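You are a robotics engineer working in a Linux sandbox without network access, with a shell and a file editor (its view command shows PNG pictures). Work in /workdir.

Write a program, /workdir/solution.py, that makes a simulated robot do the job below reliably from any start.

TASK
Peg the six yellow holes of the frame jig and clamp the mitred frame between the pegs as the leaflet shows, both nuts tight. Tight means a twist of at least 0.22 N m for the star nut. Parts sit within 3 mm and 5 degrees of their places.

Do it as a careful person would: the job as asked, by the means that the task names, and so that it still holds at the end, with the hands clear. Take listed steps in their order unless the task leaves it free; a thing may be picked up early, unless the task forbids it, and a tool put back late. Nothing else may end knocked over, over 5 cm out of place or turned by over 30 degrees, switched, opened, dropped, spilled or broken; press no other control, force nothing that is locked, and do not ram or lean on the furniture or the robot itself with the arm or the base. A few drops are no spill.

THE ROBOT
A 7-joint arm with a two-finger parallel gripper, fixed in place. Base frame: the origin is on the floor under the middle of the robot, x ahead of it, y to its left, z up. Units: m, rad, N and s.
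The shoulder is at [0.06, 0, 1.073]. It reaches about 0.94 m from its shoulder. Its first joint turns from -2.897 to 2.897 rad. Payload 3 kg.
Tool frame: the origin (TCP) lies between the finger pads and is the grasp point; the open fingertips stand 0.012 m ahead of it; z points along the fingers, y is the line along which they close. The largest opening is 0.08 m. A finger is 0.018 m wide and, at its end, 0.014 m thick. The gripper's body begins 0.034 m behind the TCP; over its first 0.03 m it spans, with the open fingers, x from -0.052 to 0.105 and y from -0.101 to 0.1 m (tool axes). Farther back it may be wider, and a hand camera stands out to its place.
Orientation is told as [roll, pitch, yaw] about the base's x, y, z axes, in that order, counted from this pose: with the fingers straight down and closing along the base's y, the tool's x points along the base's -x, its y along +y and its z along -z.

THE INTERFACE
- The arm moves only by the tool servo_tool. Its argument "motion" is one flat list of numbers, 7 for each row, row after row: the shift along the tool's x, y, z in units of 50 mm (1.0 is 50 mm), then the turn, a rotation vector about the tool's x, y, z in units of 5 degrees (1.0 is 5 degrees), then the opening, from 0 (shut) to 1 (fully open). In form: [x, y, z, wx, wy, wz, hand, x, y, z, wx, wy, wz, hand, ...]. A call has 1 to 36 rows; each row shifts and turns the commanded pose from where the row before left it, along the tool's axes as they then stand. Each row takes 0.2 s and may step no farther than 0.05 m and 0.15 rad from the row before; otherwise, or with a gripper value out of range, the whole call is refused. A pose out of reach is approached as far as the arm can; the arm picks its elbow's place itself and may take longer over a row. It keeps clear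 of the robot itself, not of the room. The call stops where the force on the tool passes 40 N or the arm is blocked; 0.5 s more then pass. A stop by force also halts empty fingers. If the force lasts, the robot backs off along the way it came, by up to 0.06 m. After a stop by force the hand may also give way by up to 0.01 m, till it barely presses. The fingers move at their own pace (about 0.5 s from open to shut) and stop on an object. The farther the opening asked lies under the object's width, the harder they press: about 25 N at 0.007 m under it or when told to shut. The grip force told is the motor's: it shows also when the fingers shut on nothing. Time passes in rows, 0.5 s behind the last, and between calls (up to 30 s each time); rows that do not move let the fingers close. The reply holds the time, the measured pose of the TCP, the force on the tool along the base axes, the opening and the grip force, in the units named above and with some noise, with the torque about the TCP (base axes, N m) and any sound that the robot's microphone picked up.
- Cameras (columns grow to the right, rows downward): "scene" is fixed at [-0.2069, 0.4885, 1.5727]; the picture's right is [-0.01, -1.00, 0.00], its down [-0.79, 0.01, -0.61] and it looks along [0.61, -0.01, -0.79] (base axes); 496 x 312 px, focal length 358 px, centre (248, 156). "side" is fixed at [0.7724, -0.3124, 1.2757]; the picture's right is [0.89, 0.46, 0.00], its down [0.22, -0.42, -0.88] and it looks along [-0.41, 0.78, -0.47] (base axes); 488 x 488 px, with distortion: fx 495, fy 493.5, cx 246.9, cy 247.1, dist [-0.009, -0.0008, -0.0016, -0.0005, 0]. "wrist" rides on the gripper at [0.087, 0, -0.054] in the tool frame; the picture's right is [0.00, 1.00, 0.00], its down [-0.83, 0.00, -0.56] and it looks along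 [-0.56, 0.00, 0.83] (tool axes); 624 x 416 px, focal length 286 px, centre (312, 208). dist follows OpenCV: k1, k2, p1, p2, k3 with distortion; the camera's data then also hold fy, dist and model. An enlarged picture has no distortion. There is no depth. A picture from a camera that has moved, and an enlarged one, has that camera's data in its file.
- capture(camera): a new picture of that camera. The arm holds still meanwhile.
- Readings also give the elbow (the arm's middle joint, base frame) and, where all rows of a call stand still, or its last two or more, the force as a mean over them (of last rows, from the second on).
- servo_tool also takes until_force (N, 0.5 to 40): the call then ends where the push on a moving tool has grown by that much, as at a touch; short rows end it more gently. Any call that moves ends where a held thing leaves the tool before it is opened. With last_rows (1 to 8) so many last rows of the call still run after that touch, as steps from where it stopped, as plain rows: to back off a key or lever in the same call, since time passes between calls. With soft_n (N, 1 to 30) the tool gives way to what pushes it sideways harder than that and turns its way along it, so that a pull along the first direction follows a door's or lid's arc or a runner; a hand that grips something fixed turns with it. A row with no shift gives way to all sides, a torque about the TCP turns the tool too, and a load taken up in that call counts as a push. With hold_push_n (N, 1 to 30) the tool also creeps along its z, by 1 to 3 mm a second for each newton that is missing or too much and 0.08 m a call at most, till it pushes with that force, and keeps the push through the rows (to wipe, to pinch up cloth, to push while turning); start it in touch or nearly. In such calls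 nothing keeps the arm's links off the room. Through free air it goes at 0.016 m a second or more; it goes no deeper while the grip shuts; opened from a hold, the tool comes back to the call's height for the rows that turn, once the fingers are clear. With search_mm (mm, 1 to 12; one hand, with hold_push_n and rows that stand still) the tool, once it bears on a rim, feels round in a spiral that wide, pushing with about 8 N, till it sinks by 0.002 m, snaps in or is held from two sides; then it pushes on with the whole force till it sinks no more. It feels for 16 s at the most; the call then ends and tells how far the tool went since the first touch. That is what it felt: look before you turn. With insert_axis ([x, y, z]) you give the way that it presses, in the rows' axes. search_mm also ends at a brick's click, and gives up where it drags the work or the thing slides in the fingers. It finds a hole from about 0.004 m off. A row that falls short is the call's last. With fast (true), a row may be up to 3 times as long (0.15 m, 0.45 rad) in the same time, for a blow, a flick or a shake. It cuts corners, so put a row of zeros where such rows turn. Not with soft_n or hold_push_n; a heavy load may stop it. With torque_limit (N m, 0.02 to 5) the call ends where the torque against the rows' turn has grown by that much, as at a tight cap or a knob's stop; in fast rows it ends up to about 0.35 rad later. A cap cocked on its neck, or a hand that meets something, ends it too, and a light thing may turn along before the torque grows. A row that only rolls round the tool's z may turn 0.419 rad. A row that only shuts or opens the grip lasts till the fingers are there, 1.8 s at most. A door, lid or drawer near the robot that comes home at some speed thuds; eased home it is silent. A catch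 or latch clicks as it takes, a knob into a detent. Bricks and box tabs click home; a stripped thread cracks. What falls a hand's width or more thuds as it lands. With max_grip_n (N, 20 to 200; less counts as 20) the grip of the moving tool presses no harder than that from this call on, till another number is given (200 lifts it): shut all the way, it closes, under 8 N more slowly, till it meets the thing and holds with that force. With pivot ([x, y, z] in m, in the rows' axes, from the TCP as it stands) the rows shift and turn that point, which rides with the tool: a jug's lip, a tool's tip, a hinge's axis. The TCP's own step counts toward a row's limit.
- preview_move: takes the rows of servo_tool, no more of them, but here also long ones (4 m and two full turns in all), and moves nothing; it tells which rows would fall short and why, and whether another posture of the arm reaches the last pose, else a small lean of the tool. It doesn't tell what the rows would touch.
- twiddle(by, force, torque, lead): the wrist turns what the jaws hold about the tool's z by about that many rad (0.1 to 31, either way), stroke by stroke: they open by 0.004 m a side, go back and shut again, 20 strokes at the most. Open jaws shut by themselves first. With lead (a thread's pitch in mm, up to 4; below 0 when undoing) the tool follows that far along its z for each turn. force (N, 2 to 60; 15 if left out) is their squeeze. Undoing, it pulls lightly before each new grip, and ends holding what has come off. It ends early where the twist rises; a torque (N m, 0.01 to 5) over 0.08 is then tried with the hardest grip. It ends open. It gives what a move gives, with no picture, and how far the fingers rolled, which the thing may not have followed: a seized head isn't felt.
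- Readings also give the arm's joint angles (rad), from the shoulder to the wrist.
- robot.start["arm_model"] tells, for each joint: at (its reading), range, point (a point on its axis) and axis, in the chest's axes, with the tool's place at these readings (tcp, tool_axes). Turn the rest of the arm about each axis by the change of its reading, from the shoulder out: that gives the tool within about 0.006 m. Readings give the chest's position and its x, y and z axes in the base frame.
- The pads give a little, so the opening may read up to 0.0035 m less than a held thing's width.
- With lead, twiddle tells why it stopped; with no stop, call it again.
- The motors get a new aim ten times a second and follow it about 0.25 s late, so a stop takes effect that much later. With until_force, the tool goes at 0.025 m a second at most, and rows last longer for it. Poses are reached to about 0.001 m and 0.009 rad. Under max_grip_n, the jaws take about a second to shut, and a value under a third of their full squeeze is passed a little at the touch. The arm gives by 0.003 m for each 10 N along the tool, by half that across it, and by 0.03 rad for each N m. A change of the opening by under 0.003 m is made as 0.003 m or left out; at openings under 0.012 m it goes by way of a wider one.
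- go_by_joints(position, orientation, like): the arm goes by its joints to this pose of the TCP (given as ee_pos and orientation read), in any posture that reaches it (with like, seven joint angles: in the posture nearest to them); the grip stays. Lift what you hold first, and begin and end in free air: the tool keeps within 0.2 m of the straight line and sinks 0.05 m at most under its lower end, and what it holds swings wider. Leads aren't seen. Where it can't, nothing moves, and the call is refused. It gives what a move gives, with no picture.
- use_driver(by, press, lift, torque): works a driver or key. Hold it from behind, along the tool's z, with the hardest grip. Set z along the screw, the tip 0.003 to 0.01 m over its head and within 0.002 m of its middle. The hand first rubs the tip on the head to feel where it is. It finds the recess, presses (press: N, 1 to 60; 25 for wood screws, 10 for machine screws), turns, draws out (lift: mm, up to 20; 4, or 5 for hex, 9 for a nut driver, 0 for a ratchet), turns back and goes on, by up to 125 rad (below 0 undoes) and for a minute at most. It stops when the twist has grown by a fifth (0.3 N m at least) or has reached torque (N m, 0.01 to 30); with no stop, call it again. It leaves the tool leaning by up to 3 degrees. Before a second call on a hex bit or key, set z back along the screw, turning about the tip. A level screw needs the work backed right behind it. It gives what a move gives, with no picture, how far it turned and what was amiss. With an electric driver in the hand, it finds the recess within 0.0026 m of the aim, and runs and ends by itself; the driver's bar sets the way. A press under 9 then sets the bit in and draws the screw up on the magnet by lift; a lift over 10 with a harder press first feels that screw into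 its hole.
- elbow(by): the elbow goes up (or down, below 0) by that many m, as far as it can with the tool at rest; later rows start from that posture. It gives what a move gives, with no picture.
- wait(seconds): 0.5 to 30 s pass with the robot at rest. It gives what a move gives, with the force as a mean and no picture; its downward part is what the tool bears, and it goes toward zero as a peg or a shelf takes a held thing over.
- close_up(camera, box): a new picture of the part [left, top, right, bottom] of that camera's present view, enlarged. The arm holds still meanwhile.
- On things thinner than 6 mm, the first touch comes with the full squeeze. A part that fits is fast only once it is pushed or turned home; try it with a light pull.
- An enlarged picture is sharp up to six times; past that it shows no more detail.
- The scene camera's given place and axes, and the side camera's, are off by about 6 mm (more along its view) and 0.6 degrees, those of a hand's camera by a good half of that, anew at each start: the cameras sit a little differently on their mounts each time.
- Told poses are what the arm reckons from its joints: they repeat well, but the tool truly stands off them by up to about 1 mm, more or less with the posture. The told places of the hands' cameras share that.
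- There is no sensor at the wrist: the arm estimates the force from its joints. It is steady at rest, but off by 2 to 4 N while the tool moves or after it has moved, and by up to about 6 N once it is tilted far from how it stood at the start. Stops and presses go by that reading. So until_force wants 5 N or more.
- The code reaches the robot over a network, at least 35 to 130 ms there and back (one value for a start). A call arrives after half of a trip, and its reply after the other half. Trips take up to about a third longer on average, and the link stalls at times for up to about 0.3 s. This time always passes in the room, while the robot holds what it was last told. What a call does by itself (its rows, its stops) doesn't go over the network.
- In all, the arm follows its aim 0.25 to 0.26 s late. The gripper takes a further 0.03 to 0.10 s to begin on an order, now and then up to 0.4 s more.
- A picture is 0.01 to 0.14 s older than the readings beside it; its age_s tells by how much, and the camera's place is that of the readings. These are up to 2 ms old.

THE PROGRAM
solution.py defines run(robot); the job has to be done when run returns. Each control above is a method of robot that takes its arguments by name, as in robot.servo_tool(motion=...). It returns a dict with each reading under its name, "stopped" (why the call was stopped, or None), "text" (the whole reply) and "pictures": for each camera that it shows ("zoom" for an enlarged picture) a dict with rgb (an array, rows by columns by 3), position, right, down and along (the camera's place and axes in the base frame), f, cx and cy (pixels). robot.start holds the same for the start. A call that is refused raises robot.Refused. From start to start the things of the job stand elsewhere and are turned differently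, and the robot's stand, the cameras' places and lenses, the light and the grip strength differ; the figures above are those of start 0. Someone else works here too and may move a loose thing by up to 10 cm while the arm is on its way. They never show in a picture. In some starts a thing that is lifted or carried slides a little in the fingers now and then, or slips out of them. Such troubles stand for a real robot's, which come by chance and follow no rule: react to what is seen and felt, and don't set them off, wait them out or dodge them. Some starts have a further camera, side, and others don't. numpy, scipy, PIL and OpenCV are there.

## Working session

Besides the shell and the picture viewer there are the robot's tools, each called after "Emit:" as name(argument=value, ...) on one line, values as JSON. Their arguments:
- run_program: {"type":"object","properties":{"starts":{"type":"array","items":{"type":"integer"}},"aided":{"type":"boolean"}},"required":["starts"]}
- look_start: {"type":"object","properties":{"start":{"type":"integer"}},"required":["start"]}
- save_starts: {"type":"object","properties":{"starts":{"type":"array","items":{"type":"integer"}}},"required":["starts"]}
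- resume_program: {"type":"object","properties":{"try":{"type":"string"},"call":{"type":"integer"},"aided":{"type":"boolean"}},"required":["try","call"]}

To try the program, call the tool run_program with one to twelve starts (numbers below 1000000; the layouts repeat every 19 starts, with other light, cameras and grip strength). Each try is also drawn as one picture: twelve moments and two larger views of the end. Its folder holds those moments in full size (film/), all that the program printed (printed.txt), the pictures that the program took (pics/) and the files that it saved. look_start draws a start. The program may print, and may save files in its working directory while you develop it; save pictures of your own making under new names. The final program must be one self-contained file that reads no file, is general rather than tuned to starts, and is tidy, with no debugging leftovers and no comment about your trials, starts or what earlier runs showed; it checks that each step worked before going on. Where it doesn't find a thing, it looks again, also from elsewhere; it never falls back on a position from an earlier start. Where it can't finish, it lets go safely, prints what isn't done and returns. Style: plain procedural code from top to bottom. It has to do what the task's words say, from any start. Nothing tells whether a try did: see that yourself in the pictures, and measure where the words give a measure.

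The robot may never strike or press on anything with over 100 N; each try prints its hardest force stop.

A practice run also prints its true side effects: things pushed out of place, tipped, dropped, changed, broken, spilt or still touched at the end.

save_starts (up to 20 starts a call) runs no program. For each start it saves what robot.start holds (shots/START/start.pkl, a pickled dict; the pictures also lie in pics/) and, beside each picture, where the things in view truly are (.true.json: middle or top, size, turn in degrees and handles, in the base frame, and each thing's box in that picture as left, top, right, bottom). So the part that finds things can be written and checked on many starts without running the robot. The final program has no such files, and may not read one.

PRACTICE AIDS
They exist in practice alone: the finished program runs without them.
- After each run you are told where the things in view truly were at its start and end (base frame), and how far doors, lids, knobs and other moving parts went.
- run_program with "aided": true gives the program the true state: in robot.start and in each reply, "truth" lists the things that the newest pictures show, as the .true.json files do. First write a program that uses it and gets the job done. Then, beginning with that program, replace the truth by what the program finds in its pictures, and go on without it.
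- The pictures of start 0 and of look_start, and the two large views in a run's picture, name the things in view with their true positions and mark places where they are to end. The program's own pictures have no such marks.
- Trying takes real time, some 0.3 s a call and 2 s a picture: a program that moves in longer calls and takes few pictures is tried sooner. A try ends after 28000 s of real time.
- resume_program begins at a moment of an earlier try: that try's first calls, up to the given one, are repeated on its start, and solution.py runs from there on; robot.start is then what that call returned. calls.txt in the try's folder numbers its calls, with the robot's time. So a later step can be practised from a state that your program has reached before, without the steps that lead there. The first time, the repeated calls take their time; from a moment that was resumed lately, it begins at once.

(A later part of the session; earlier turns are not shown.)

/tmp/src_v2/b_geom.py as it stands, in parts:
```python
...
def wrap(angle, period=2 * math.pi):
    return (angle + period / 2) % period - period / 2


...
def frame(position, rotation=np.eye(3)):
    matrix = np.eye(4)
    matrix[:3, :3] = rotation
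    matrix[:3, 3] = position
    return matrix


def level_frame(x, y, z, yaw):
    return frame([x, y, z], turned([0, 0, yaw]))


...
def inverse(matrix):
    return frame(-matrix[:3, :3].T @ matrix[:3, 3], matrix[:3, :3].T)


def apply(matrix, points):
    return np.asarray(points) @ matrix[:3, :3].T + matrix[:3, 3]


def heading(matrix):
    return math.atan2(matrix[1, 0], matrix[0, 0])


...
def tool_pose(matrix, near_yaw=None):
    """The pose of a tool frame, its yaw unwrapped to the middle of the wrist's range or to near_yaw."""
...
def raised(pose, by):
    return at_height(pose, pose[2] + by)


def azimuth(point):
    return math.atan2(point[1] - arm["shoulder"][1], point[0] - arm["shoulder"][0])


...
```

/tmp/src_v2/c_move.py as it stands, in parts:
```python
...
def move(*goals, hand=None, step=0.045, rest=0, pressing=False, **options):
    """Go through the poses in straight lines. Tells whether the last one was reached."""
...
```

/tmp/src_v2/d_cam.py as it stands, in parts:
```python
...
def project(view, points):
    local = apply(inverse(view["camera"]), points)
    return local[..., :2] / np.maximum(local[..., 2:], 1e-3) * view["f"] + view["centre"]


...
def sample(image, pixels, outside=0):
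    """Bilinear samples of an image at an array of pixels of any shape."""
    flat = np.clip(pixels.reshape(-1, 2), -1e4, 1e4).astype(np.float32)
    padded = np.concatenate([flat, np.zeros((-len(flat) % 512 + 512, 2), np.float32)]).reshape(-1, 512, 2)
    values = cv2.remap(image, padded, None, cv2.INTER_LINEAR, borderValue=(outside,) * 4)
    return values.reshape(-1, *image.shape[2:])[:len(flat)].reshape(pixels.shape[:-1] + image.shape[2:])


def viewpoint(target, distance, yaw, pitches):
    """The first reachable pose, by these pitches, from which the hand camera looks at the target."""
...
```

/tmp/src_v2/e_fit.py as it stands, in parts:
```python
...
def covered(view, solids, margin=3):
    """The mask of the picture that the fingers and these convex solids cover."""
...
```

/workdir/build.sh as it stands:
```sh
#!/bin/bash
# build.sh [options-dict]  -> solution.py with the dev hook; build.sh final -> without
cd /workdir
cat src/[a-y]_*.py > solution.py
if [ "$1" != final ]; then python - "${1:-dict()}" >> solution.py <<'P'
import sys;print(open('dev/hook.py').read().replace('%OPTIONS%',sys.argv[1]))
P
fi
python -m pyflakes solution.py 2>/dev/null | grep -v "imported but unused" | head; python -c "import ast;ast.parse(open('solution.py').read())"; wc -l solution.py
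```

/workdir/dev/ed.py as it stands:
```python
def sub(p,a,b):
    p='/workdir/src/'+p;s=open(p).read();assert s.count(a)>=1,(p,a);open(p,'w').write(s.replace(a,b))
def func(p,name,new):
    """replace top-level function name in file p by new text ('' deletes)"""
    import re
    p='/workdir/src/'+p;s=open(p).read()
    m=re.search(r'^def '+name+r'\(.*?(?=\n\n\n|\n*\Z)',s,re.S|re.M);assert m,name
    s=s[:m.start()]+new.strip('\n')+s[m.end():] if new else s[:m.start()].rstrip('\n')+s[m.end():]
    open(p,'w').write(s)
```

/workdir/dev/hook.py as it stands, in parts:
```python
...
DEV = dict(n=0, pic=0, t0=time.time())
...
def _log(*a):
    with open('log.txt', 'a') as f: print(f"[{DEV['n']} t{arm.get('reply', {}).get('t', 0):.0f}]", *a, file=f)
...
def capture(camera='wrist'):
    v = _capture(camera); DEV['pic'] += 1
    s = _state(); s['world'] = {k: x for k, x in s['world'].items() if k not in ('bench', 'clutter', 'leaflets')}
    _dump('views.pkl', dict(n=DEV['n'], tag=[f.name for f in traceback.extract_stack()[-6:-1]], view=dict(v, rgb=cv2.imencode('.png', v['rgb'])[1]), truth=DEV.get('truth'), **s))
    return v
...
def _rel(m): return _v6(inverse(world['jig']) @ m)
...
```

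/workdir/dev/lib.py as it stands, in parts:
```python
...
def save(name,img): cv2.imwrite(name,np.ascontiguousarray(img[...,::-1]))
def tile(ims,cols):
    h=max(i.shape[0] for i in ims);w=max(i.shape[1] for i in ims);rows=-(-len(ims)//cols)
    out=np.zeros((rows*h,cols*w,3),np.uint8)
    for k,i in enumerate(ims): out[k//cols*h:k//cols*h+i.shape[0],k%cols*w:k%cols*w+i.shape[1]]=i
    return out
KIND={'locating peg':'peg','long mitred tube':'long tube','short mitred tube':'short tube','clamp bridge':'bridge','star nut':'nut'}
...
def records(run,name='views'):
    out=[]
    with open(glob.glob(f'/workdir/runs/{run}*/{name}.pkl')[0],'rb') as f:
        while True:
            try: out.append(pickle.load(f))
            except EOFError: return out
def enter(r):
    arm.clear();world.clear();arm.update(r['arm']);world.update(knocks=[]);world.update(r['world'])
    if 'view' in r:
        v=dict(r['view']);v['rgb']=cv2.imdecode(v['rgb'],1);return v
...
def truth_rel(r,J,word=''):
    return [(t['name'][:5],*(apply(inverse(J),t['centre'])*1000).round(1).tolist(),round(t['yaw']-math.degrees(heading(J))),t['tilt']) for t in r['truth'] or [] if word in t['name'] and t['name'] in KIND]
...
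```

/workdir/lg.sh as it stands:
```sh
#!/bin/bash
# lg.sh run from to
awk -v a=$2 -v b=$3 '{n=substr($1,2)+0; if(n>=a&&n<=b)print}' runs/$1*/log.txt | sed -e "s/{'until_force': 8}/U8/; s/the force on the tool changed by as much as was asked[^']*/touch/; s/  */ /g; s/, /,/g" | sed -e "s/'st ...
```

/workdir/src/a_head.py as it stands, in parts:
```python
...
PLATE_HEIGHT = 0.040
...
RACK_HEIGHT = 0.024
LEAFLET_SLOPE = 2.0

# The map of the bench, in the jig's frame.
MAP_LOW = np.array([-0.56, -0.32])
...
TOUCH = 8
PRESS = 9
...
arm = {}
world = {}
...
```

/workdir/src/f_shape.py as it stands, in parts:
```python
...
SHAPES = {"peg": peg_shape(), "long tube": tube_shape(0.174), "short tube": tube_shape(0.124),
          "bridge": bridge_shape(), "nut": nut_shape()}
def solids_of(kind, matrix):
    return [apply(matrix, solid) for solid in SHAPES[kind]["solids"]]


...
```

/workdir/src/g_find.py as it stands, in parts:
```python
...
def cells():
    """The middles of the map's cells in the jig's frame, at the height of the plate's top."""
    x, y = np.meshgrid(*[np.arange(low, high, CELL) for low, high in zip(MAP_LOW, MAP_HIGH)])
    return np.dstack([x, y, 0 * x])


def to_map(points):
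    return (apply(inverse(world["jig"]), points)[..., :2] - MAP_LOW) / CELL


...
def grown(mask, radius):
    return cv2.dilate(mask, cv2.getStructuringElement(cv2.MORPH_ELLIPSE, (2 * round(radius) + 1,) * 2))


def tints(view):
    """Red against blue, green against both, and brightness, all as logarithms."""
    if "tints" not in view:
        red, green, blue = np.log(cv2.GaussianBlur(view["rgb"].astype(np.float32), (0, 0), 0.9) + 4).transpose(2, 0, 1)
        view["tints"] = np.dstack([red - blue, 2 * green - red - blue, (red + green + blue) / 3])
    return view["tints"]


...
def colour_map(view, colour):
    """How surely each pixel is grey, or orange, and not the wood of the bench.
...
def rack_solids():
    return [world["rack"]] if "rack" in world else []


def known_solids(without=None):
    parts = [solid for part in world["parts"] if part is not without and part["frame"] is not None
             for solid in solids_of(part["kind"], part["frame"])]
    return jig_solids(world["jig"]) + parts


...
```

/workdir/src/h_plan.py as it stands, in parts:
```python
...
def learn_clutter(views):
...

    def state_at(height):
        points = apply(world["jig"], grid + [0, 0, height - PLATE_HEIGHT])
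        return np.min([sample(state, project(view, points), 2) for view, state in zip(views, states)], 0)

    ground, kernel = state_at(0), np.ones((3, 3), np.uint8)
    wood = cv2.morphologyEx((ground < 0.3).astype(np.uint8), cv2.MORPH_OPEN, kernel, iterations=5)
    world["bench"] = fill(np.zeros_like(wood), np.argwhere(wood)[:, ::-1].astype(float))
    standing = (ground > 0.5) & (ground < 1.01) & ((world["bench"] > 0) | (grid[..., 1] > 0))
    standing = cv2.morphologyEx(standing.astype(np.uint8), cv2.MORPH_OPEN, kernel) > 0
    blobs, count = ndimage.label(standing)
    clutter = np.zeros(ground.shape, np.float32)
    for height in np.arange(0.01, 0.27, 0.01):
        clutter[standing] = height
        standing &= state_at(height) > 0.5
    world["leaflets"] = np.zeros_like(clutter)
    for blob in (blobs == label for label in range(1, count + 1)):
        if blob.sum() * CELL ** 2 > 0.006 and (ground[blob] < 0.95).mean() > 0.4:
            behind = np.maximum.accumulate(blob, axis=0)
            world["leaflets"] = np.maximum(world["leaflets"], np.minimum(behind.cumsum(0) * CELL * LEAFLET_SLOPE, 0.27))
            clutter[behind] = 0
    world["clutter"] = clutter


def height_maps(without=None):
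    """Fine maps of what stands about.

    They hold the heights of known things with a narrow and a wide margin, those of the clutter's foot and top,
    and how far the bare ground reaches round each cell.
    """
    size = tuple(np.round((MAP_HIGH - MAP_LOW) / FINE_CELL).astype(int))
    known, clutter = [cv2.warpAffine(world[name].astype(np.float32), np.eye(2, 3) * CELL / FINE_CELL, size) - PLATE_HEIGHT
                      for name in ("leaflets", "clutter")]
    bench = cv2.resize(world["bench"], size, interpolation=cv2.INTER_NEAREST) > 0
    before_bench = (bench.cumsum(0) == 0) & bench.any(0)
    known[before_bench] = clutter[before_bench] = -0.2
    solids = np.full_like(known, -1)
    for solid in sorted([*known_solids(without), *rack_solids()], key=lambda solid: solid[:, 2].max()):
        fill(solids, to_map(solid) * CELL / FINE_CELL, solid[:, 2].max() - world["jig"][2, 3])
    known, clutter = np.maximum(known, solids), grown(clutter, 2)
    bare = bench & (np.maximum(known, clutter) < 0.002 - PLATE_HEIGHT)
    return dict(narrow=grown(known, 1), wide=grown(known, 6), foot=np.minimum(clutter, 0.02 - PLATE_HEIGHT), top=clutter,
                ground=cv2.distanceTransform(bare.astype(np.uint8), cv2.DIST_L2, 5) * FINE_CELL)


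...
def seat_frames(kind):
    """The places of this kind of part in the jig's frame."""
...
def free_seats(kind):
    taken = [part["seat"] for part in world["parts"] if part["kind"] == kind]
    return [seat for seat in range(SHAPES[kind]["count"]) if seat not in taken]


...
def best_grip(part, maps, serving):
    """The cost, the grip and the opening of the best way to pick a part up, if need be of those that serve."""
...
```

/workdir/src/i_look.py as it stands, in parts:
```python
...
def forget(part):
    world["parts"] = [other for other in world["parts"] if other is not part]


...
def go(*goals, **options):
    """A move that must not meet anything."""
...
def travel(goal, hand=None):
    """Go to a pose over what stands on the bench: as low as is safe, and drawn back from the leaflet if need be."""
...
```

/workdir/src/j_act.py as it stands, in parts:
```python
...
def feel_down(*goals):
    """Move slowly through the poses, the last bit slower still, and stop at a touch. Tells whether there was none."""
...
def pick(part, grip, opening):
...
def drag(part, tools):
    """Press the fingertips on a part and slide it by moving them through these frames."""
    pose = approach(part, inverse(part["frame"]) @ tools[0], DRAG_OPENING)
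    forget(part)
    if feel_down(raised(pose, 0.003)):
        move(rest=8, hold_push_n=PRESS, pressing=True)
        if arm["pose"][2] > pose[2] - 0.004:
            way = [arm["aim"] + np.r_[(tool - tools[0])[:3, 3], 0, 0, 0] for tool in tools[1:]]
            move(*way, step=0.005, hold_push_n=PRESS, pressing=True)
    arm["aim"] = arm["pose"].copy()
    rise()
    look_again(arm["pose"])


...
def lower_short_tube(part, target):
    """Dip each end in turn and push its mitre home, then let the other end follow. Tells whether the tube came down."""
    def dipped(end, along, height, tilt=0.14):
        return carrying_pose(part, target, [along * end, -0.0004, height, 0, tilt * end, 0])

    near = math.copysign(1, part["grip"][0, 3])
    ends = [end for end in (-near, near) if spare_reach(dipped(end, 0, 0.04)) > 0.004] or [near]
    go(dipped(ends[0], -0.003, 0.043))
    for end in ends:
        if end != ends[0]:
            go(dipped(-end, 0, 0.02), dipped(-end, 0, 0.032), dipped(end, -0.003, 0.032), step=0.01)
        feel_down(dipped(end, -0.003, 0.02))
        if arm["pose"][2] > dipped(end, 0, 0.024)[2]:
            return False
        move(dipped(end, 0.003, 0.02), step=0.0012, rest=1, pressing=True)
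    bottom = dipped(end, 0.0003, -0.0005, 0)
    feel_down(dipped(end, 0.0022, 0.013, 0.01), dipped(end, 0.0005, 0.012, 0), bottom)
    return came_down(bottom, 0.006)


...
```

View /tmp/a.png

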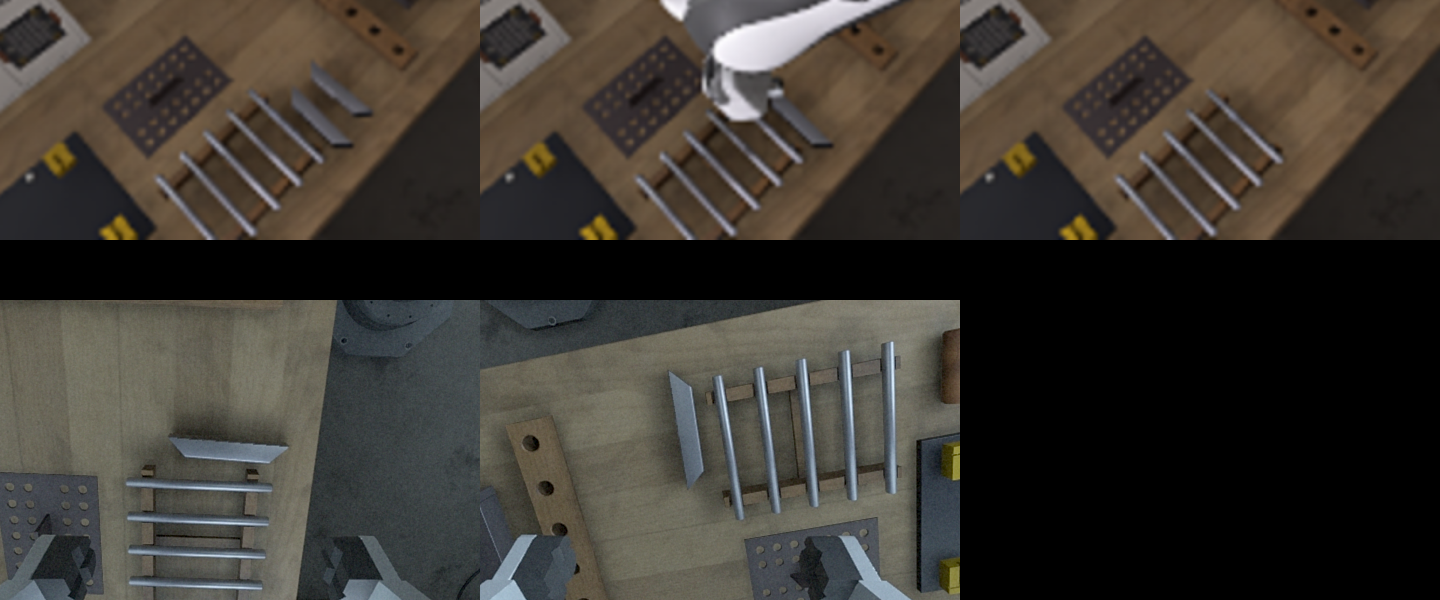

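```bash
cd /workdir && cat > dev/y3.py <<'E'
from lib import *
ims=[]
for run in ['024_start12','024_start14','024_start16','024_start18']:
    S=records(run,'states')[0];RR=records(run);views=[enter(r) for r in RR[:8]];enter(S)
    for v in views: v['camera']=v['told']@arm['mount']
    grid, solids, states = cells(), known_solids() + rack_solids(), []
    for view in views:
        warmth, _, brightness = (tints(view) - world["wood"]).transpose(2, 0, 1)
        dark_wood = cv2.morphologyEx(((warmth > 0.1) & (brightness < -0.5)).astype(np.uint8), cv2.MORPH_OPEN, np.ones((11, 11)))
        odd = (colour_map(view, "grey") > 0.5) | (dark_wood > 0)
        states.append(np.where(covered(view, solids, 4), 2, odd * (1 - 0.1 * (brightness > 0.3))).astype(np.float32))
    def state_at(height):
        points = apply(world["jig"], grid + [0, 0, height - PLATE_HEIGHT])
        return np.min([sample(state, project(view, points), 2) for view, state in zip(views, states)], 0)
    occ=[(lambda s:(s>0.5)&(s<1.01))(state_at(h)) for h in (0,0.02,0.04)]
    im=(np.dstack(occ)*255).astype(np.uint8)
    for p in world['parts']:
        for s in solids_of(p['kind'],p['frame']): cv2.polylines(im,[cv2.convexHull(to_map(s).round().astype(np.int32))],True,(255,160,0))
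    ims.append(im[::-1])
    if run.endswith('12'): print([ (apply(inverse(world['jig']),v['camera'][:3,3])*1000).round().tolist() for v in views])
save('/tmp/a.png',tile(ims,2))
E
cd dev && python y3.py
```

```text
[[0.0, -81.0, 252.0], [249.0, -158.0, 312.0], [248.0, -35.0, 253.0], [-1.0, -33.0, 253.0], [-281.0, -32.0, 252.0], [-280.0, -154.0, 310.0], [-172.0, -41.0, 233.0], [178.0, -20.0, 232.0]]
```

View /tmp/a.png

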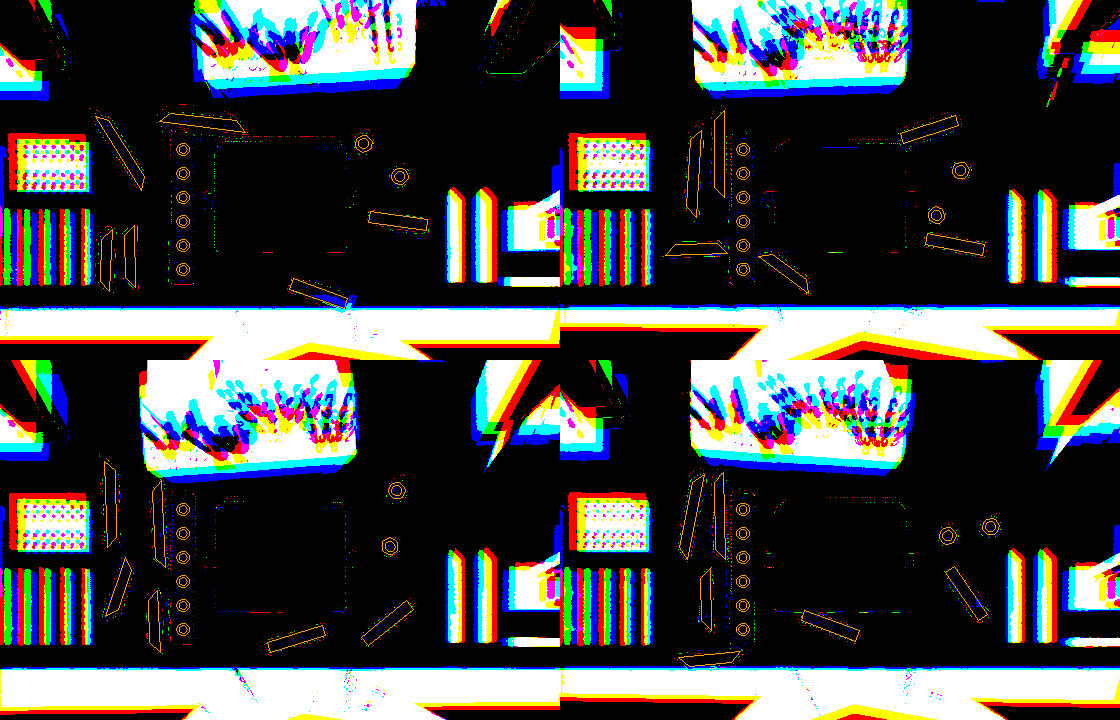

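```bash
cd /workdir && python - <<'E'
exec(open('dev/ed.py').read())
sub('h_plan.py','''    standing = (ground > 0.5) & (ground < 1.01) & ((world["bench"] > 0) | (grid[..., 1] > 0))
    standing = cv2.morphologyEx(standing.astype(np.uint8), cv2.MORPH_OPEN, kernel) > 0
    blobs, count = ndimage.label(standing)
    clutter = np.zeros(ground.shape, np.float32)
    for height in np.arange(0.01, 0.27, 0.01):
        clutter[standing] = height
        standing &= state_at(height) > 0.5
''','''
    def things(state):
        seen = (state > 0.5) & (state < 1.01) & ((world["bench"] > 0) | (grid[..., 1] > 0))
        return cv2.morphologyEx(seen.astype(np.uint8), cv2.MORPH_OPEN, kernel) > 0

    standing, clutter = things(ground), np.zeros(ground.shape, np.float32)
    blobs, count = ndimage.label(standing)
    for height in np.arange(0.01, 0.27, 0.01):
        clutter[standing] = height
        standing = things(state_at(height)) if height < LOW_THINGS else standing & (state_at(height) > 0.5)
''')
sub('h_plan.py',"known, clutter = np.maximum(known, solids), grown(clutter, 2)","known, clutter = np.maximum(known, solids), grown(clutter, 3)")
sub('h_plan.py',"foot=np.minimum(clutter, 0.02 - PLATE_HEIGHT)","foot=np.minimum(clutter, LOW_THINGS - PLATE_HEIGHT)")
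sub('a_head.py',"LEAFLET_SLOPE = 2.0\n","LEAFLET_SLOPE = 2.0\nLOW_THINGS = 0.028\n")
E
./lg.sh 024_start23 109 119 200; ./lg.sh 020_start6 180 187 200
```

```text
[109 t166] servo 3 [0.4271,0.3384,0.8466] [-0.001,-0.12,2.354] F [0.0,-0.8,1.3] T [-0.07,-0.11,-0.21] o 0.0268 
[110 t167] servo 14 [0.4369,0.3522,0.9045] [0.007,0.351,0.75] F [0.0,1.4,-0.6] T [-0.24,0.04,-0.13] o 0.0798 
[111 t170] CHECK long tube 0 True (-0.7 -1 -0.1 0 0 0.5) 0.48 true [ 0.3 -0.7 -0.2] tilt 0
[111 t170] NEXT long tube real 247
[111 t170] STROKE long tube (-44.9 185.1 -30.6 0 0 179.8) (-44.9 185.1 -6.5 -118.3 -117.8 -17.9) (-125 155.4 -6.5 -118.3 -117.8 -17.9)
[112 t170] servo 26 [0.5626,0.5407,0.823] [0.003,0.297,-2.356] F [-2.4,-0.7,1.4] T [-0.02,-0.18,-0.11] o 0.0298 
[113 t178] CONFIRM long tube 1 True (-0.8 -0.9 0 0 0 0.1) 0.9 [0.99 1. ]
[114 t178] servo 1 [0.5625,0.5415,0.8129] [0.003,0.297,-2.356] F [-1.5,-0.5,0.9] T [0.14,-0.18,0.01] o 0.0298 
[115 t179] servo 10 U8 [0.5627,0.541,0.7767] [0.003,0.297,-2.358] F [-1.7,0.2,1.1] T [-0.08,-0.15,0.05] o 0.0298 
[116 t182] servo 8 {'hold_push_n': 9} [0.5639,0.5429,0.7743] [0.002,0.298,-2.358] F [-2.7,-1.9,8.6] T [-0.14,-0.03,0.01] o 0.0298 
[117 t184] servo 23 {'hold_push_n': 9} [0.4912,0.5779,0.773] [-0.002,0.302,-2.361] F [-1.2,0.0,1.3] T [0.09,-0.02,-0.21] o 0.0298 {'stopped': 'stopped in row 23: the force on the tool passed its limit
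[118 t189] servo 3 [0.4915,0.5778,0.8235] [-0.002,0.304,-2.36] F [-1.6,-0.2,1.9] T [-0.06,-0.02,-0.28] o 0.0298 {} 
[118 t191] LOOK AGAIN
[119 t191] servo 25 [0.4847,0.5693,0.962] [0.005,0.347,0.928] F [0.7,1.7,0.4] T [-0.23,0.07,0.02] o 0.08 {} 
[180 t272] CHECK short tube 0 True (0 -0.8 0 0 0 -0.5) 0.85 true [-0.1 -1.3 -0.7] tilt 0
[180 t272] NEXT short tube real 386
[180 t272] STROKE short tube (-47.3 -161.5 -30.1 0 0 5.3) (-47.3 -161.5 -8.1 133 -121.3 0) (-95.3 -186 -8.1 133 -121.3 0)
[181 t272] servo 11 [0.2804,0.3327,0.8218] [0.002,0.0,0.874] F [1.3,0.0,1.1] T [-0.04,0.16,-0.01] o 0.0296 
[182 t276] CONFIRM short tube True (-0.4 -0.4 -0.3 0 0 1.3) 0.92 [0.99 1. ]
[183 t276] servo 1 [0.2795,0.333,0.8112] [0.002,0.0,0.897] F [2.5,-1.4,0.6] T [0.11,0.27,0.03] o 0.0296 
[184 t277] servo 10 U8 [0.2801,0.3333,0.7744] [0.002,0.0,0.897] F [-0.6,-1.7,1.6] T [0.25,0.02,0.08] o 0.0296 
[185 t280] servo 8 {'hold_push_n': 9} [0.2799,0.3331,0.7723] [0.0,0.0,0.897] F [-0.3,-3.8,9.1] T [0.05,0.14,0.15] o 0.0296 
[186 t282] servo 14 {'hold_push_n': 9} [0.2682,0.3439,0.7723] [0.0,0.0,0.897] F [-0.6,-2.8,2.8] T [0.17,0.16,-0.02] o 0.0296 {'stopped': 'stopped in row 6: the force on the tool passed its limit at 40
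[187 t284] servo 3 [0.2677,0.3438,0.8222] [0.002,0.0,0.897] F [0.5,-3.3,0.3] T [0.31,0.13,-0.09] o 0.0296 {} 
[187 t285] LOOK AGAIN
```

```bash
cd /workdir && grep -h "stopped in row 6\|stopped in row 23" runs/020_start6/log.txt runs/024_start23/log.txt | grep -o "'stopped.*" | cut -c1-400; cat > dev/y4.py <<'E'
from lib import *
ims=[]
for run,ns in [('024_start23',(113,120,122)),('020_start6',(182,189,191))]:
    for r in records(run):
        if r['n'] in ns:
            v=enter(r);ims.append(cv2.resize((255*(v['rgb']/255)**0.7).astype(np.uint8),None,fx=.8,fy=.8))
            print(run,r['n'],truth_rel(r,world['jig'],'tube'))
save('/tmp/a.png',tile(ims,3))
E
cd dev && python y4.py
```

```text
'stopped': "stopped in row 6: the force on the tool changed by as much as was asked; the commanded pose now lies on the row's line, as far along as the tool got"} 
'stopped': "stopped in row 6: the force on the tool changed by as much as was asked; the commanded pose now lies on the row's line, as far along as the tool got"} 
'stopped': "stopped in row 6: the force on the tool changed by as much as was asked; the commanded pose now lies on the row's line, as far along as the tool got"} 
'stopped': 'stopped in row 6: the force on the tool passed its limit at 40 N (the readings are from after the stop); the commanded pose is now the measured one', 'stops so far': '1, the hardest at 40 N'} 
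'stopped': "stopped in row 6: the force on the tool changed by as much as was asked; the commanded pose now lies on the row's line, as far along as the tool got"} 
'stopped': 'stopped in row 23: the force on the tool passed its limit at 40 N (the readings are from after the stop); the commanded pose is now the measured one', 'stops so far': '1, the hardest at 40 N'} 
024_start23 113 [('long ', -43.7, 186.0, -30.2, 180, 0), ('long ', 0.8, -52.3, 9.8, 0, 0), ('short', -76.3, -157.6, -30.2, -36, 0), ('short', -294.1, -98.2, -30.2, 185, 0)]
024_start23 120 [('long ', -117.9, 169.8, -30.2, 180, 0), ('long ', 0.8, -52.3, 9.8, 0, 0), ('short', -76.3, -157.6, -30.2, -36, 0), ('short', -294.1, -98.2, -30.2, 185, 0)]
024_start23 122 [('long ', -117.9, 169.8, -30.2, 180, 0), ('long ', 0.8, -52.3, 9.8, 0, 0), ('short', -76.3, -157.6, -30.2, -36, 0), ('short', -294.1, -98.2, -30.2, 185, 0)]
020_start6 182 [('long ', -0.4, -52.0, 9.4, 0, 0), ('long ', -0.4, 52.7, 9.4, 180, 0), ('short', -47.8, -161.6, -30.6, 6, 0), ('short', 77.4, -1.1, 9.4, 90, 0)]
020_start6 189 [('long ', -0.4, -52.0, 9.4, 0, 0), ('long ', -0.4, 52.7, 9.4, 180, 0), ('short', -59.1, -161.5, -30.6, 6, 0), ('short', 77.4, -1.1, 9.4, 90, 0)]
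020_start6 191 [('long ', -0.4, -52.0, 9.4, 0, 0), ('long ', -0.4, 52.7, 9.4, 180, 0), ('short', -59.1, -161.5, -30.6, 6, 0), ('short', 77.4, -1.1, 9.4, 90, 0)]
```

View /tmp/a.png

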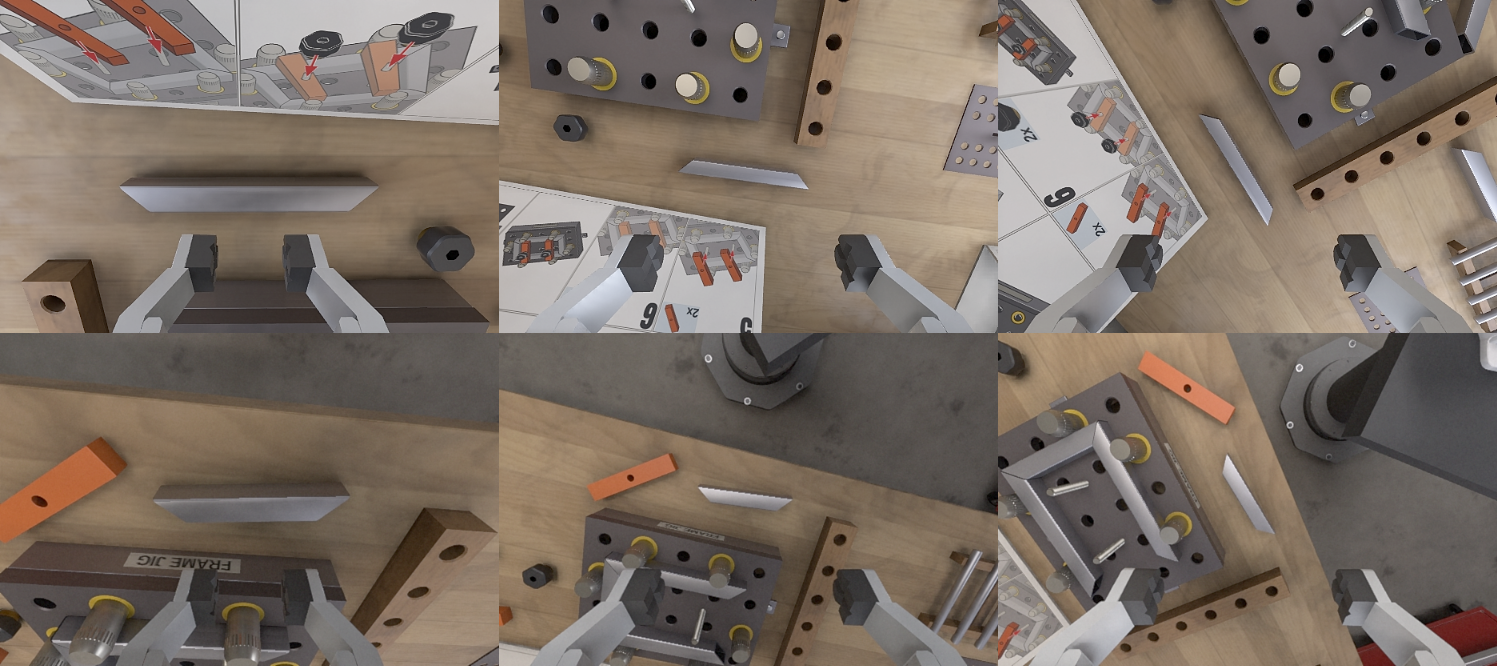

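```bash
cd /workdir && python - <<'E'
exec(open('dev/ed.py').read())
sub('j_act.py',"move(*way, step=0.005, hold_push_n=PRESS, pressing=True)","move(*way, step=0.005, until_force=2 * TOUCH, pressing=True)")
E
grep -v "     " runs/024_start18/log.txt | grep -E "tube|ROLL|PUT" | grep -v "NEXT" | cut -c1-175; echo;  grep -v "     " runs/024_start20/log.txt | grep -E "tube|ROLL|PUT" | grep -v "NEXT\|CONFIRM" | cut -c1-175
```

```text
[112 t162] PICK long tube (-299 86.9 -31.2 0 0 79.1) grip (4 0 7 10.8 0 179.7) 0.03600000000000002
[114 t165] CONFIRM long tube 1 True (-0.8 -0.2 -0.1 0 0 0) 0.96 [1. 1.]
[120 t175] HOLD long tube (6.1 0.7 -4 0 1.6 -0.4) fits 104 0.4 0.86 jig (0.9 0.2 -0.3 0 0.1 -0.1) part (4.9 -51.6 56.5 0.1 1.5 -0.3) true [-4.9 -0.5  1.6] tilt 1
[122 t177] HOLD long tube (-0.7 -0.1 0.3 0 0.1 0) fits 4 0.8 0.8 jig (0.5 -0.2 0.1 0.1 0.1 -0.2) part (-1 -51.9 60.1 0.1 0.2 0.3) true [-4.5 -0.8  1.7] tilt 2
[129 t188] CHECK long tube 0 False (-3.8 -0.5 0.1 0 0 -0.3) 0.44 true [ 0.3  4.4 -0.2] tilt 0
[135 t195] CHECK long tube 0 False (-4.9 0.5 -0.4 0 0 0.4) 0.52 true [ 0.3  4.4 -0.2] tilt 0
[135 t195] TROUBLE the long tube is not in its place
[141 t203] CONFIRM short tube 1 True (0.2 0.4 0 0 0 0.2) 0.98 [0.99 1.  ]
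[141 t203] PICK long tube (-4.5 -51.7 9.6 0.1 0.1 0.3) grip (0 0 7 0 0 0) 0.036000000000000004
[143 t206] CONFIRM long tube 1 True (0.4 0.5 -0.3 0 0 0) 0.93 [1. 1.]
[149 t214] HOLD long tube (-0.7 0.1 -0.1 0 0 0) fits 4 0.94 0.99 jig (-0.1 0.4 -0.4 0 0 -0.1) part (-0.2 -52.1 60.4 0.1 -0.1 0) true [ 1.4 -0.1  0.9] tilt 0
[156 t224] CHECK long tube 0 True (-0.2 -0.2 -0.1 0 0 0.6) 0.43 true [-0.3 -1.2  0.3] tilt 0
[156 t224] STROKE long tube (-242.1 86.6 -30.8 0 0 90.7) (-242.1 86.6 -8.8 180 1.2 0) (-272.1 86.2 -8.8 180 1.2 0)
[158 t228] CONFIRM long tube 1 True (-0.5 -0.9 0.1 0 0 0.2) 0.79 [1. 1.]
[170 t250] CONFIRM short tube 1 True (-0.9 -1.5 -0.1 0 0 -0.3) 0.89 [0.98 1.  ]
[170 t250] FOUND long tube (-269.5 87.2 -30.9 0 0 90.9) 1.0 true [-0.7 -1.8  0.7] tilt 0
[170 t250] PICK long tube (-269.5 87.2 -30.9 0 0 90.9) grip (0 0 7 0 0 0) 0.036000000000000004
[172 t255] CONFIRM long tube 1 True (0.2 -0.3 -0.1 0 0 -0.3) 0.96 [1. 1.]
[178 t264] TROUBLE the long tube slipped out of the fingers
[184 t271] CONFIRM short tube 1 True (-0.1 -0.3 0 0 0 0.3) 0.93 [0.98 1.  ]
[184 t271] FOUND long tube (-238.1 78.6 -30.3 -60.5 81.4 -81.4) 0.0 true [-0.2 -1.3  0.2] tilt 90
[184 t271] ROLL ('(-125 -199 -30 -69.3 69.3 -69.3)', '(-125 -199 -27.4 -14.4 14.4 -89.2)') 0.8s
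[184 t271] PICK long tube (-238.1 78.6 -30.3 -60.5 81.4 -81.4) grip (44 -7 0 -15 119.7 -119.7) 0.0360000000085524
[186 t278] CONFIRM long tube 1 True (0.1 0.3 -0.2 0 0.1 0) 0.89 [0.81 1.  ]
[201 t304] PICK long tube (-130.6 -198.7 -30.9 0 0 -89.6) grip (0 0 7 0 0 180) 0.03600000000000002
[203 t307] CONFIRM long tube 1 True (0.1 0.2 0.1 0 0 0) 0.96 [0.99 1.  ]
[209 t317] HOLD long tube (0.4 0 -0.1 0 0.1 0) fits 4 0.99 1.0 jig (-0.3 0.1 -0.8 0 -0.1 0) part (0.2 51.5 60.6 -0.5 -0.3 -179.7) true [-0.4 -0.4  1.1] tilt 180
[216 t328] CHECK long tube 1 True (-0.2 -0.4 0 0 0 0.1) 0.8 true [ 0.9 -0.5  0.6] tilt 180
[216 t328] PICK short tube (-269.6 -79.8 -31.3 0 0 90.9) grip (20 0 9 0 6.9 0) 0.036000000000000004
[218 t331] CONFIRM short tube 1 True (-0.2 -0.8 -0.2 0 0 -0.3) 0.96 [1. 1.]
[224 t340] HOLD short tube (0.1 0.2 0.5 0 -0.2 0.1) fits 4 0.91 0.96 jig (-0.4 -0.4 -0.7 0.1 0 0.1) part (77.2 0.5 60.8 -0.1 -0.3 90) true [-1.2 -1.2  0.7] tilt 0
[234 t354] CHECK short tube 0 True (0 0.2 0 0 0 -0.3) 0.86 true [ 0.3 -1.5  0.6] tilt 0
[234 t354] PICK short tube (-261.2 -200.4 -30.2 0 0 -173.9) grip (20 0 9 0 6.9 0) 0.036000000000000004
[236 t359] CONFIRM short tube 1 True (-0.8 0.1 -0.2 0 0 0.6) 0.91 [1. 1.]
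[242 t369] HOLD short tube (-0.1 0 -0.2 0 0 -0.1) fits 4 1.0 1.0 jig (-0.1 0.2 -0.6 0 0 0) part (-77 0.3 59.8 -0.1 -0.1 -89.8) true [ 0.3  0.2 -0.4] tilt 0
[252 t383] CHECK short tube 1 True (0 -0.8 0 0 0 -0.4) 0.65 true [-1.1 -0.2  0.4] tilt 0

[96 t141] PICK long tube (-253.6 62.4 -30.2 0 0 91.3) grip (0 0 7 0 0 0) 0.036000000000000004
[104 t156] HOLD long tube (-0.2 0.1 0 0 0.2 0.1) fits 4 0.99 1.0 jig (0.8 0 -0.2 0.1 0.1 0.1) part (0 52.1 59.8 -0.4 0.2 179.6) true [-0.2 -0.3 -0.1] tilt 0
[111 t166] CHECK long tube 1 True (1.1 -1 -0.2 0 0 0.4) 0.7 true [ 0.4  0.1 -0.3] tilt 0
[111 t166] PICK long tube (-320.8 49.6 -29.7 0 0 -106) grip (-4 0 7 0 0 180) 0.03600000000000002
[119 t181] HOLD long tube (-0.7 -0.1 0 0 0 0) fits 4 0.98 1.0 jig (0.8 -0.7 -0.4 0 0.1 0) part (-2 -52.1 60.3 -0.2 -0.1 -0.3) true [ 0.6  0.5 -1.3] tilt 1
[126 t192] CHECK long tube 0 True (-1.1 0.7 -0.2 0 0 0.4) 0.44 true [0.4 0.2 0. ] tilt 0
[126 t192] PICK short tube (-261.9 -117.1 -29.9 0 0 97.1) grip (20 0 9 0 6.9 0) 0.036000000000000004
[134 t205] HOLD short tube (-0.6 0.1 0.1 0 -0.1 0.1) fits 4 0.91 0.96 jig (-0.1 -0.2 -0.4 0.1 0.1 0) part (77.3 0.1 60 0.1 0 90.3) true [-0.6 -0.7 -0.9] tilt 0
[144 t220] CHECK short tube 0 True (0.2 0.6 -0.2 0 0 0.6) 0.79 true [ 1.4 -0.2  0.1] tilt 0
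[144 t220] PICK short tube (-326 -140.9 -30.1 0 0 -82.3) grip (20 0 9 10.8 0 179.7) 0.03600000000000001
[152 t234] HOLD short tube (0.3 -0.1 0.5 0 -0.1 0) fits 4 0.67 0.91 jig (0.8 -0.2 -0.3 -0.1 0.1 -0.1) part (-77.7 0 60.9 0.1 0 -90.1) true [-0.  -0.  -1.1] tilt 0
[162 t250] TROUBLE the short tube would not go into its place
[162 t250] PUT short tube (-75 -175 -30 0 0 180)
[164 t255] HOLD short tube (1.2 -0.9 1.6 0.1 8.8 0.1) fits 104 0.08 0.91 jig (0.9 0.3 -0.8 -0.1 0.2 0) part (-77.2 -174.3 21.9 14.2 -0.2 -179.4) true [-0.3  0.7  0.9] tilt 11
[174 t272] PICK short tube (-74.6 -176 -30.3 0 0 -179.5) grip (20 0 9 10.8 0 179.7) 0.03600000000000001
[182 t285] HOLD short tube (-0.6 -1 0.4 0 -0.4 -0.1) fits 4 0.92 0.92 jig (0.6 -0.4 -0.4 -0.1 0.1 -0.1) part (-77.8 0.1 60.3 -0.1 -0.5 -90.3) true [-1.5  0.2 -0.5] tilt 0
[192 t300] CHECK short tube 1 True (0.2 -1.1 -0.1 0 0 0.7) 0.81 true [-0.1  0.5 -0.2] tilt 0
```

```bash
cd /workdir && ./lg.sh 024_start20 153 162 150; cat > dev/y5.py <<'E'
from lib import *
for r in records('024_start20'):
    if r['n'] in (144,152,164,182,192):
        enter(r);print(r['n'],truth_rel(r,world['jig'],'tube'))
E
cd dev; python y5.py
```

```text
[153 t234] servo 2 [0.4283,0.3834,0.8446] [0.002,0.019,0.782] F [0.1,1.7,-1.5] T [-0.16,-0.01,0.13] o 0.0196 
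[154 t235] servo 7 U8 [0.4292,0.3834,0.8238] [0.002,0.005,0.778] F [1.4,-0.9,3.3] T [0.14,-0.13,0.14] o 0.0196 
[155 t237] servo 6 [0.4331,0.3874,0.823] [0.002,0.009,0.78] F [0.3,1.1,3.4] T [-0.08,-0.2,0.12] o 0.0196 
[156 t238] servo 6 [0.4312,0.3859,0.8289] [0.003,-0.263,0.78] F [-0.1,1.1,0.2] T [-0.26,-0.01,0.27] o 0.0196 
[157 t240] servo 5 U8 [0.4314,0.3861,0.816] [0.003,-0.262,0.78] F [0.2,0.2,-0.2] T [-0.22,-0.07,0.26] o 0.0196 
[158 t242] servo 6 [0.4271,0.3815,0.816] [0.003,-0.263,0.78] F [-0.6,1.1,-0.6] T [-0.17,-0.06,0.07] o 0.0196 
[159 t244] servo 8 U8 [0.4297,0.3841,0.8072] [-0.002,-0.129,0.782] F [-0.5,-0.4,1.4] T [0.0,-0.2,0.11] o 0.0196 {'stopped': "stopped in row 7: touch's
[160 t246] servo 8 {'hold_push_n': 13} [0.43,0.3844,0.8068] [0.0,-0.133,0.78] F [-0.6,-1.4,11.0] T [-0.06,-0.13,0.13] o 0.0196 
[161 t248] servo 3 [0.4295,0.3843,0.8511] [0.005,-0.124,0.789] F [-1.1,0.6,-1.6] T [-0.11,-0.15,0.01] o 0.0196 
[162 t249] servo 2 [0.4297,0.384,0.8567] [-0.005,-0.133,0.775] F [-0.2,1.2,0.1] T [-0.16,-0.04,0.0] o 0.0196 
[162 t250] TROUBLE the short tube would not go into its place
[162 t250] PUT short tube (-75 -175 -30 0 0 180)
144 [('long ', -2.6, 51.6, 9.6, 181, 0), ('long ', 0.9, -52.3, 9.6, 0, 0), ('short', 78.0, 0.7, 9.6, 91, 0), ('short', -325.8, -139.9, -30.4, -82, 0)]
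152 [('long ', -2.6, 51.6, 9.6, 181, 0), ('long ', 0.9, -52.3, 9.6, 0, 0), ('short', 78.0, 0.7, 9.6, 91, 0), ('short', -76.8, 0.0, 59.6, -90, 0)]
164 [('long ', -2.6, 53.0, 9.6, 180, 0), ('long ', 1.6, -51.6, 9.6, 0, 0), ('short', 78.0, 0.7, 9.6, 91, 0), ('short', -76.2, -174.6, 22.6, 180, 11)]
182 [('long ', -2.6, 53.0, 9.6, 180, 0), ('long ', 1.6, -51.6, 9.6, 0, 0), ('short', 78.0, 0.7, 9.6, 91, 0), ('short', -76.8, 1.4, 59.6, -90, 0)]
192 [('long ', 3.1, 53.0, 9.6, 180, 0), ('long ', 0.9, -52.3, 9.6, 0, 0), ('short', 80.1, -0.0, 9.6, 88, 0), ('short', -76.8, 0.0, 9.6, -90, 0)]
```

```bash
cd /workdir && cat > dev/fin.py <<'E'
from lib import *
import os
def final(run):
    RR=records(run);r=RR[-1];enter(r);T=r['truth']
    if not T: return print(run,'no truth')
    P=np.array([t['centre'] for t in T if 'peg' in t['name']]);J=world['jig']
    if len(P)<6: return print(run,'pegs',len(P))
    J=level_frame(*P.mean(0)[:2],0.78,round(heading(J)/(math.pi/4))*math.pi/4);out=[]
    for t in T:
        k=KIND.get(t['name'])
        if k and k!='peg':
            p=apply(inverse(J),t['centre']);s=min(seat_frames(k),key=lambda s:np.linalg.norm(s[:3,3]-p));e=(p-s[:3,3])*1000
            a=wrap(np.radians(t['yaw']+90*(k=='bridge'))-heading(J)-heading(s),math.pi)
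            out.append((k,s[0,3]+s[1,3],f"{k[0].upper()}({e[0]:.1f},{e[1]:.1f}"+(f",z{e[2]:.0f}" if abs(e[2])>0.6 else '')+(f",{np.degrees(a):.0f}°" if k!='nut' and abs(a)>0.005 else '')+")",np.linalg.norm(e)))
    print(run[-11:],f"max {max(o[3] for o in out):.1f}",' '.join(o[2] for o in sorted(out) if o[0]!='nut' or o[3]>1))
for d in sorted(sum([glob.glob(f'/workdir/runs/{a}*') for a in sys.argv[1:]],[])): final(os.path.basename(d)+'/.')
E
cd dev; sed -i "s#glob.glob(f'/workdir/runs/{run}\*/{name}.pkl')\[0\]#(glob.glob(f'/workdir/runs/{run}/{name}.pkl')+glob.glob(f'/workdir/runs/{run}*/{name}.pkl'))[0]#" lib.py; sed -i "s#+'/.')#)#" fin.py; python fin.py 024
```

```text
024_start12 max 1.3 B(0.2,0.5) B(0.1,-0.2) L(-0.2,-1.3) L(-0.2,0.8) S(-1.0,0.5) S(-0.2,-0.2)
024_start14 max 2.2 B(0.0,0.0) B(-0.0,0.0) L(-1.0,-1.0) L(-2.0,1.0) S(-1.0,0.0) S(0.0,1.0)
024_start16 max 2.1 B(0.3,-0.4) B(0.2,0.4) L(1.3,-0.7) L(2.0,0.7) S(-0.2,0.4) S(0.7,-0.4)
024_start17 max 1.2 B(-0.9,-0.8) B(-0.3,-0.8) L(0.8,-0.4) L(0.1,0.9) S(-0.7,-0.8) S(0.9,0.6)
024_start18 max 1.4 B(0.0,0.0) B(0.0,0.0) L(-0.0,-1.0) L(-1.0,-0.0) S(-1.0,-1.0) S(-1.0,0.0)
024_start19 max 1.2 B(0.5,-0.4) B(1.1,-0.4) L(0.1,-0.7) L(0.8,0.7) S(-0.7,-0.4) S(0.2,-1.1)
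024_start20 max 1.8 B(-0.8,-0.9) B(0.5,-0.2) L(-0.5,-0.6) L(1.6,0.8) S(-1.3,-0.2) S(1.7,-0.2,-2°)
024_start21 max 1.1 B(-0.4,0.1) B(0.2,0.1) L(0.6,-0.2,1°) L(0.6,0.4) S(-0.9,-0.6) S(0.7,0.8)
024_start22 max 1.0 B(0.5,-0.8) B(-1.0,-0.1) L(0.8,-0.4) L(0.1,-0.5,-1°) S(0.0,-0.1) S(0.2,-0.1)
024_start23 max 2.1 B(-0.9,-0.4) B(-0.3,-0.4) L(0.1,-0.7) L(-2.0,0.7) S(-0.7,-0.4,1°) S(0.2,1.8)
024_start5 max 0.8 B(0.6,0.0) B(-0.2,0.0) L(0.2,-0.3,1°) L(-0.5,-0.4) S(-0.5,0.0) S(0.3,0.7)
024_start7 max 1.4 B(-0.2,0.4) B(-0.3,-0.4) L(0.8,0.0) L(-0.6,0.7) S(-0.7,-0.4) S(0.9,1.1)
```

```bash
cd /workdir && for d in runs/024*; do grep -B4 "slipped out" $d/log.txt | grep -E "servo" | sed -e 's/F \[.*\] o / o /' -e "s/{'stopped': '//" | cut -c1-130 | sed "s/^/${d##*start} /" | grep -v "servo 3 .*o 0.0[0-9]* *$" | grep "stopped in" ; grep -A12 "slipped out" $d/log.txt | grep FOUND | cut -c1-110; done
```

```text
14 [146 t226]     servo 3  [0.447, 0.1592, 0.8087] [0.002, -0.12, 1.597]  o 0.0 stopped in row 3: the held thing left the tool; the c
14 [190 t308]     servo 3  [0.3793, -0.0691, 0.8085] [0.002, 0.002, 0.949]  o 0.0 stopped in row 3: the held thing left the tool; the
[153 t237] FOUND short tube (-287.1 -99.4 -30.3 0 0 1.9) 1.0 true [-1.  -0.  -0.3] tilt 0
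[197 t320] FOUND short tube (-38.8 -159.6 -30.3 0 0 -35.7) 1.0 true [-0.4 -0.9 -0.3] tilt 0
17 [102 t134]     servo 17  [0.3799, 0.5701, 0.8688] [-0.002, 0.002, 1.384]  o 0.0 stopped in row 7: the held thing left the tool; th
[109 t144] FOUND long tube (-271.9 25.2 -30.5 0 0 88.5) 1.0 true [-0.5 -1.   2.2] tilt 180
18 [177 t261]     servo 18  [0.7212, 0.2368, 0.855] [0.003, -0.002, 0.449]  o 0.0 stopped in row 7: the held thing left the tool; the
[184 t271] FOUND long tube (-238.1 78.6 -30.3 -60.5 81.4 -81.4) 0.0 true [-0.2 -1.3  0.2] tilt 90
5 [211 t510]     servo 8  [0.6177, 0.378, 0.863] [0.002, -0.002, -0.482]  o 0.0 stopped in row 6: the held thing left the tool; the 
[218 t521] FOUND nut (173.1 20.8 -28.9 0 0 47.1) 1.0 true [-0.2  0.1 -1.8] tilt 0
7 [50 t76]     servo 3  [0.2945, 0.484, 0.8353] [0.002, -0.002, 1.573]  o 0.0 stopped in row 3: the held thing left the tool; the co
7 [165 t252]     servo 3  [0.2801, 0.324, 0.8081] [0.002, 0.248, 2.264]  o 0.0 stopped in row 3: the held thing left the tool; the c
7 [178 t276]     servo 3  [0.3141, 0.2854, 0.8093] [0.004, -0.246, 2.206]  o 0.0 stopped in row 3: the held thing left the tool; the
[57 t86] FOUND peg (-194.5 -44.6 -8 0 0 0) 1.0 true [-0.1 -0.2 -0.3] tilt 0
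[172 t263] FOUND short tube (-66.4 -167.4 -30 0 0 -8.6) 1.0 true [ 0.1  0.2 -0.3] tilt 0
[185 t288] FOUND short tube (-51 -135.7 -30.2 0 0 -178.7) 1.0 true [-0.3 -0.4 -0.1] tilt 180
```

```bash
cd /workdir && python - <<'E'
exec(open('dev/ed.py').read())
sub('j_act.py',"go(dipped(ends[0], -0.003, 0.043))","go(dipped(ends[0], -0.005, 0.043))")
sub('j_act.py',"dipped(end, -0.003, 0.032), step=0.01)","dipped(end, -0.005, 0.032), step=0.01)")
sub('j_act.py',"feel_down(dipped(end, -0.003, 0.02))","feel_down(dipped(end, -0.005, 0.02))")
sub('j_act.py',"move(dipped(end, 0.003, 0.02), step=0.0012","move(dipped(end, 0.0023, 0.02), step=0.0012")
sub('j_act.py',"dipped(end, 0.0022, 0.013, 0.01)","dipped(end, 0.0015, 0.013, 0.01)")
E
cat > dev/do_drops.py <<'E'
if 'rng' not in DEV:
    DEV['rng']=np.random.default_rng(int(arm['robot'].start['pictures']['scene']['rgb'].sum()))
    DEV['stage']=DEV['rng'].choice(DEV['stages'])
rng=DEV['rng']
if kind==DEV['stage'] and (kind!='peg' or len(free_seats('peg'))<=3):
    order=list(SHAPES)[list(SHAPES).index(kind):]
    todo=[k for k in order for _ in range(3 if k=='peg' else 2)]
    todo=todo[:2]+list(rng.permutation(todo[2:]))[:3]
    for k in map(str,todo):
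        o=[(best_grip(p,height_maps(p),True),p) for p in world['parts'] if p['kind']==k and p['seat'] is None]
        if not o: continue
        (c,g,w),p=min(o,key=lambda e:e[0][0])
        if c>4: continue
        try:
            pick(p,g,w)
            goal=tool_pose(world['jig']@seat_frames(k)[rng.choice(free_seats(k))]@p['grip'])
            a=arm['aim'].copy();goal[2]=a[2]=max(goal[2]+0.05,0.78+0.09)
            d=np.linalg.norm((goal-a)[:2]);share=1-min(0.85,rng.uniform(0.02,0.17)/d)
            go(a);go(a+(goal-a)*share)
            arm['held']=None;forget(p);move(a+(goal-a)*(share+0.03/d),hand=0.07,rest=2);go(raised(arm['aim'],0.03))
            point=np.r_[arm['pose'][:2],0.77];_log('DROPPED',k,_rel(frame(point)));DEV['dropped']=k;world['dropped']=(k,point,DEV['n'])
            for turn,pitch in ((-1.6,0.2),(-0.8,0.35),(0,0.2),(0.8,0.35),(1.6,0.2)):
                pose=viewpoint(point,0.27,azimuth(point)+turn,np.arange(pitch,-0.4,-0.1))
                if pose is not None: travel(pose,0.08);capture()
            world.pop('dropped')
        except Trouble: pass
    raise SystemExit
E
./build.sh "dict(stages=['peg','peg','long tube','long tube','short tube','short tube','bridge','bridge','nut'],each=open('/workdir/dev/do_drops.py').read())"
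```

```text
1740 solution.py
```

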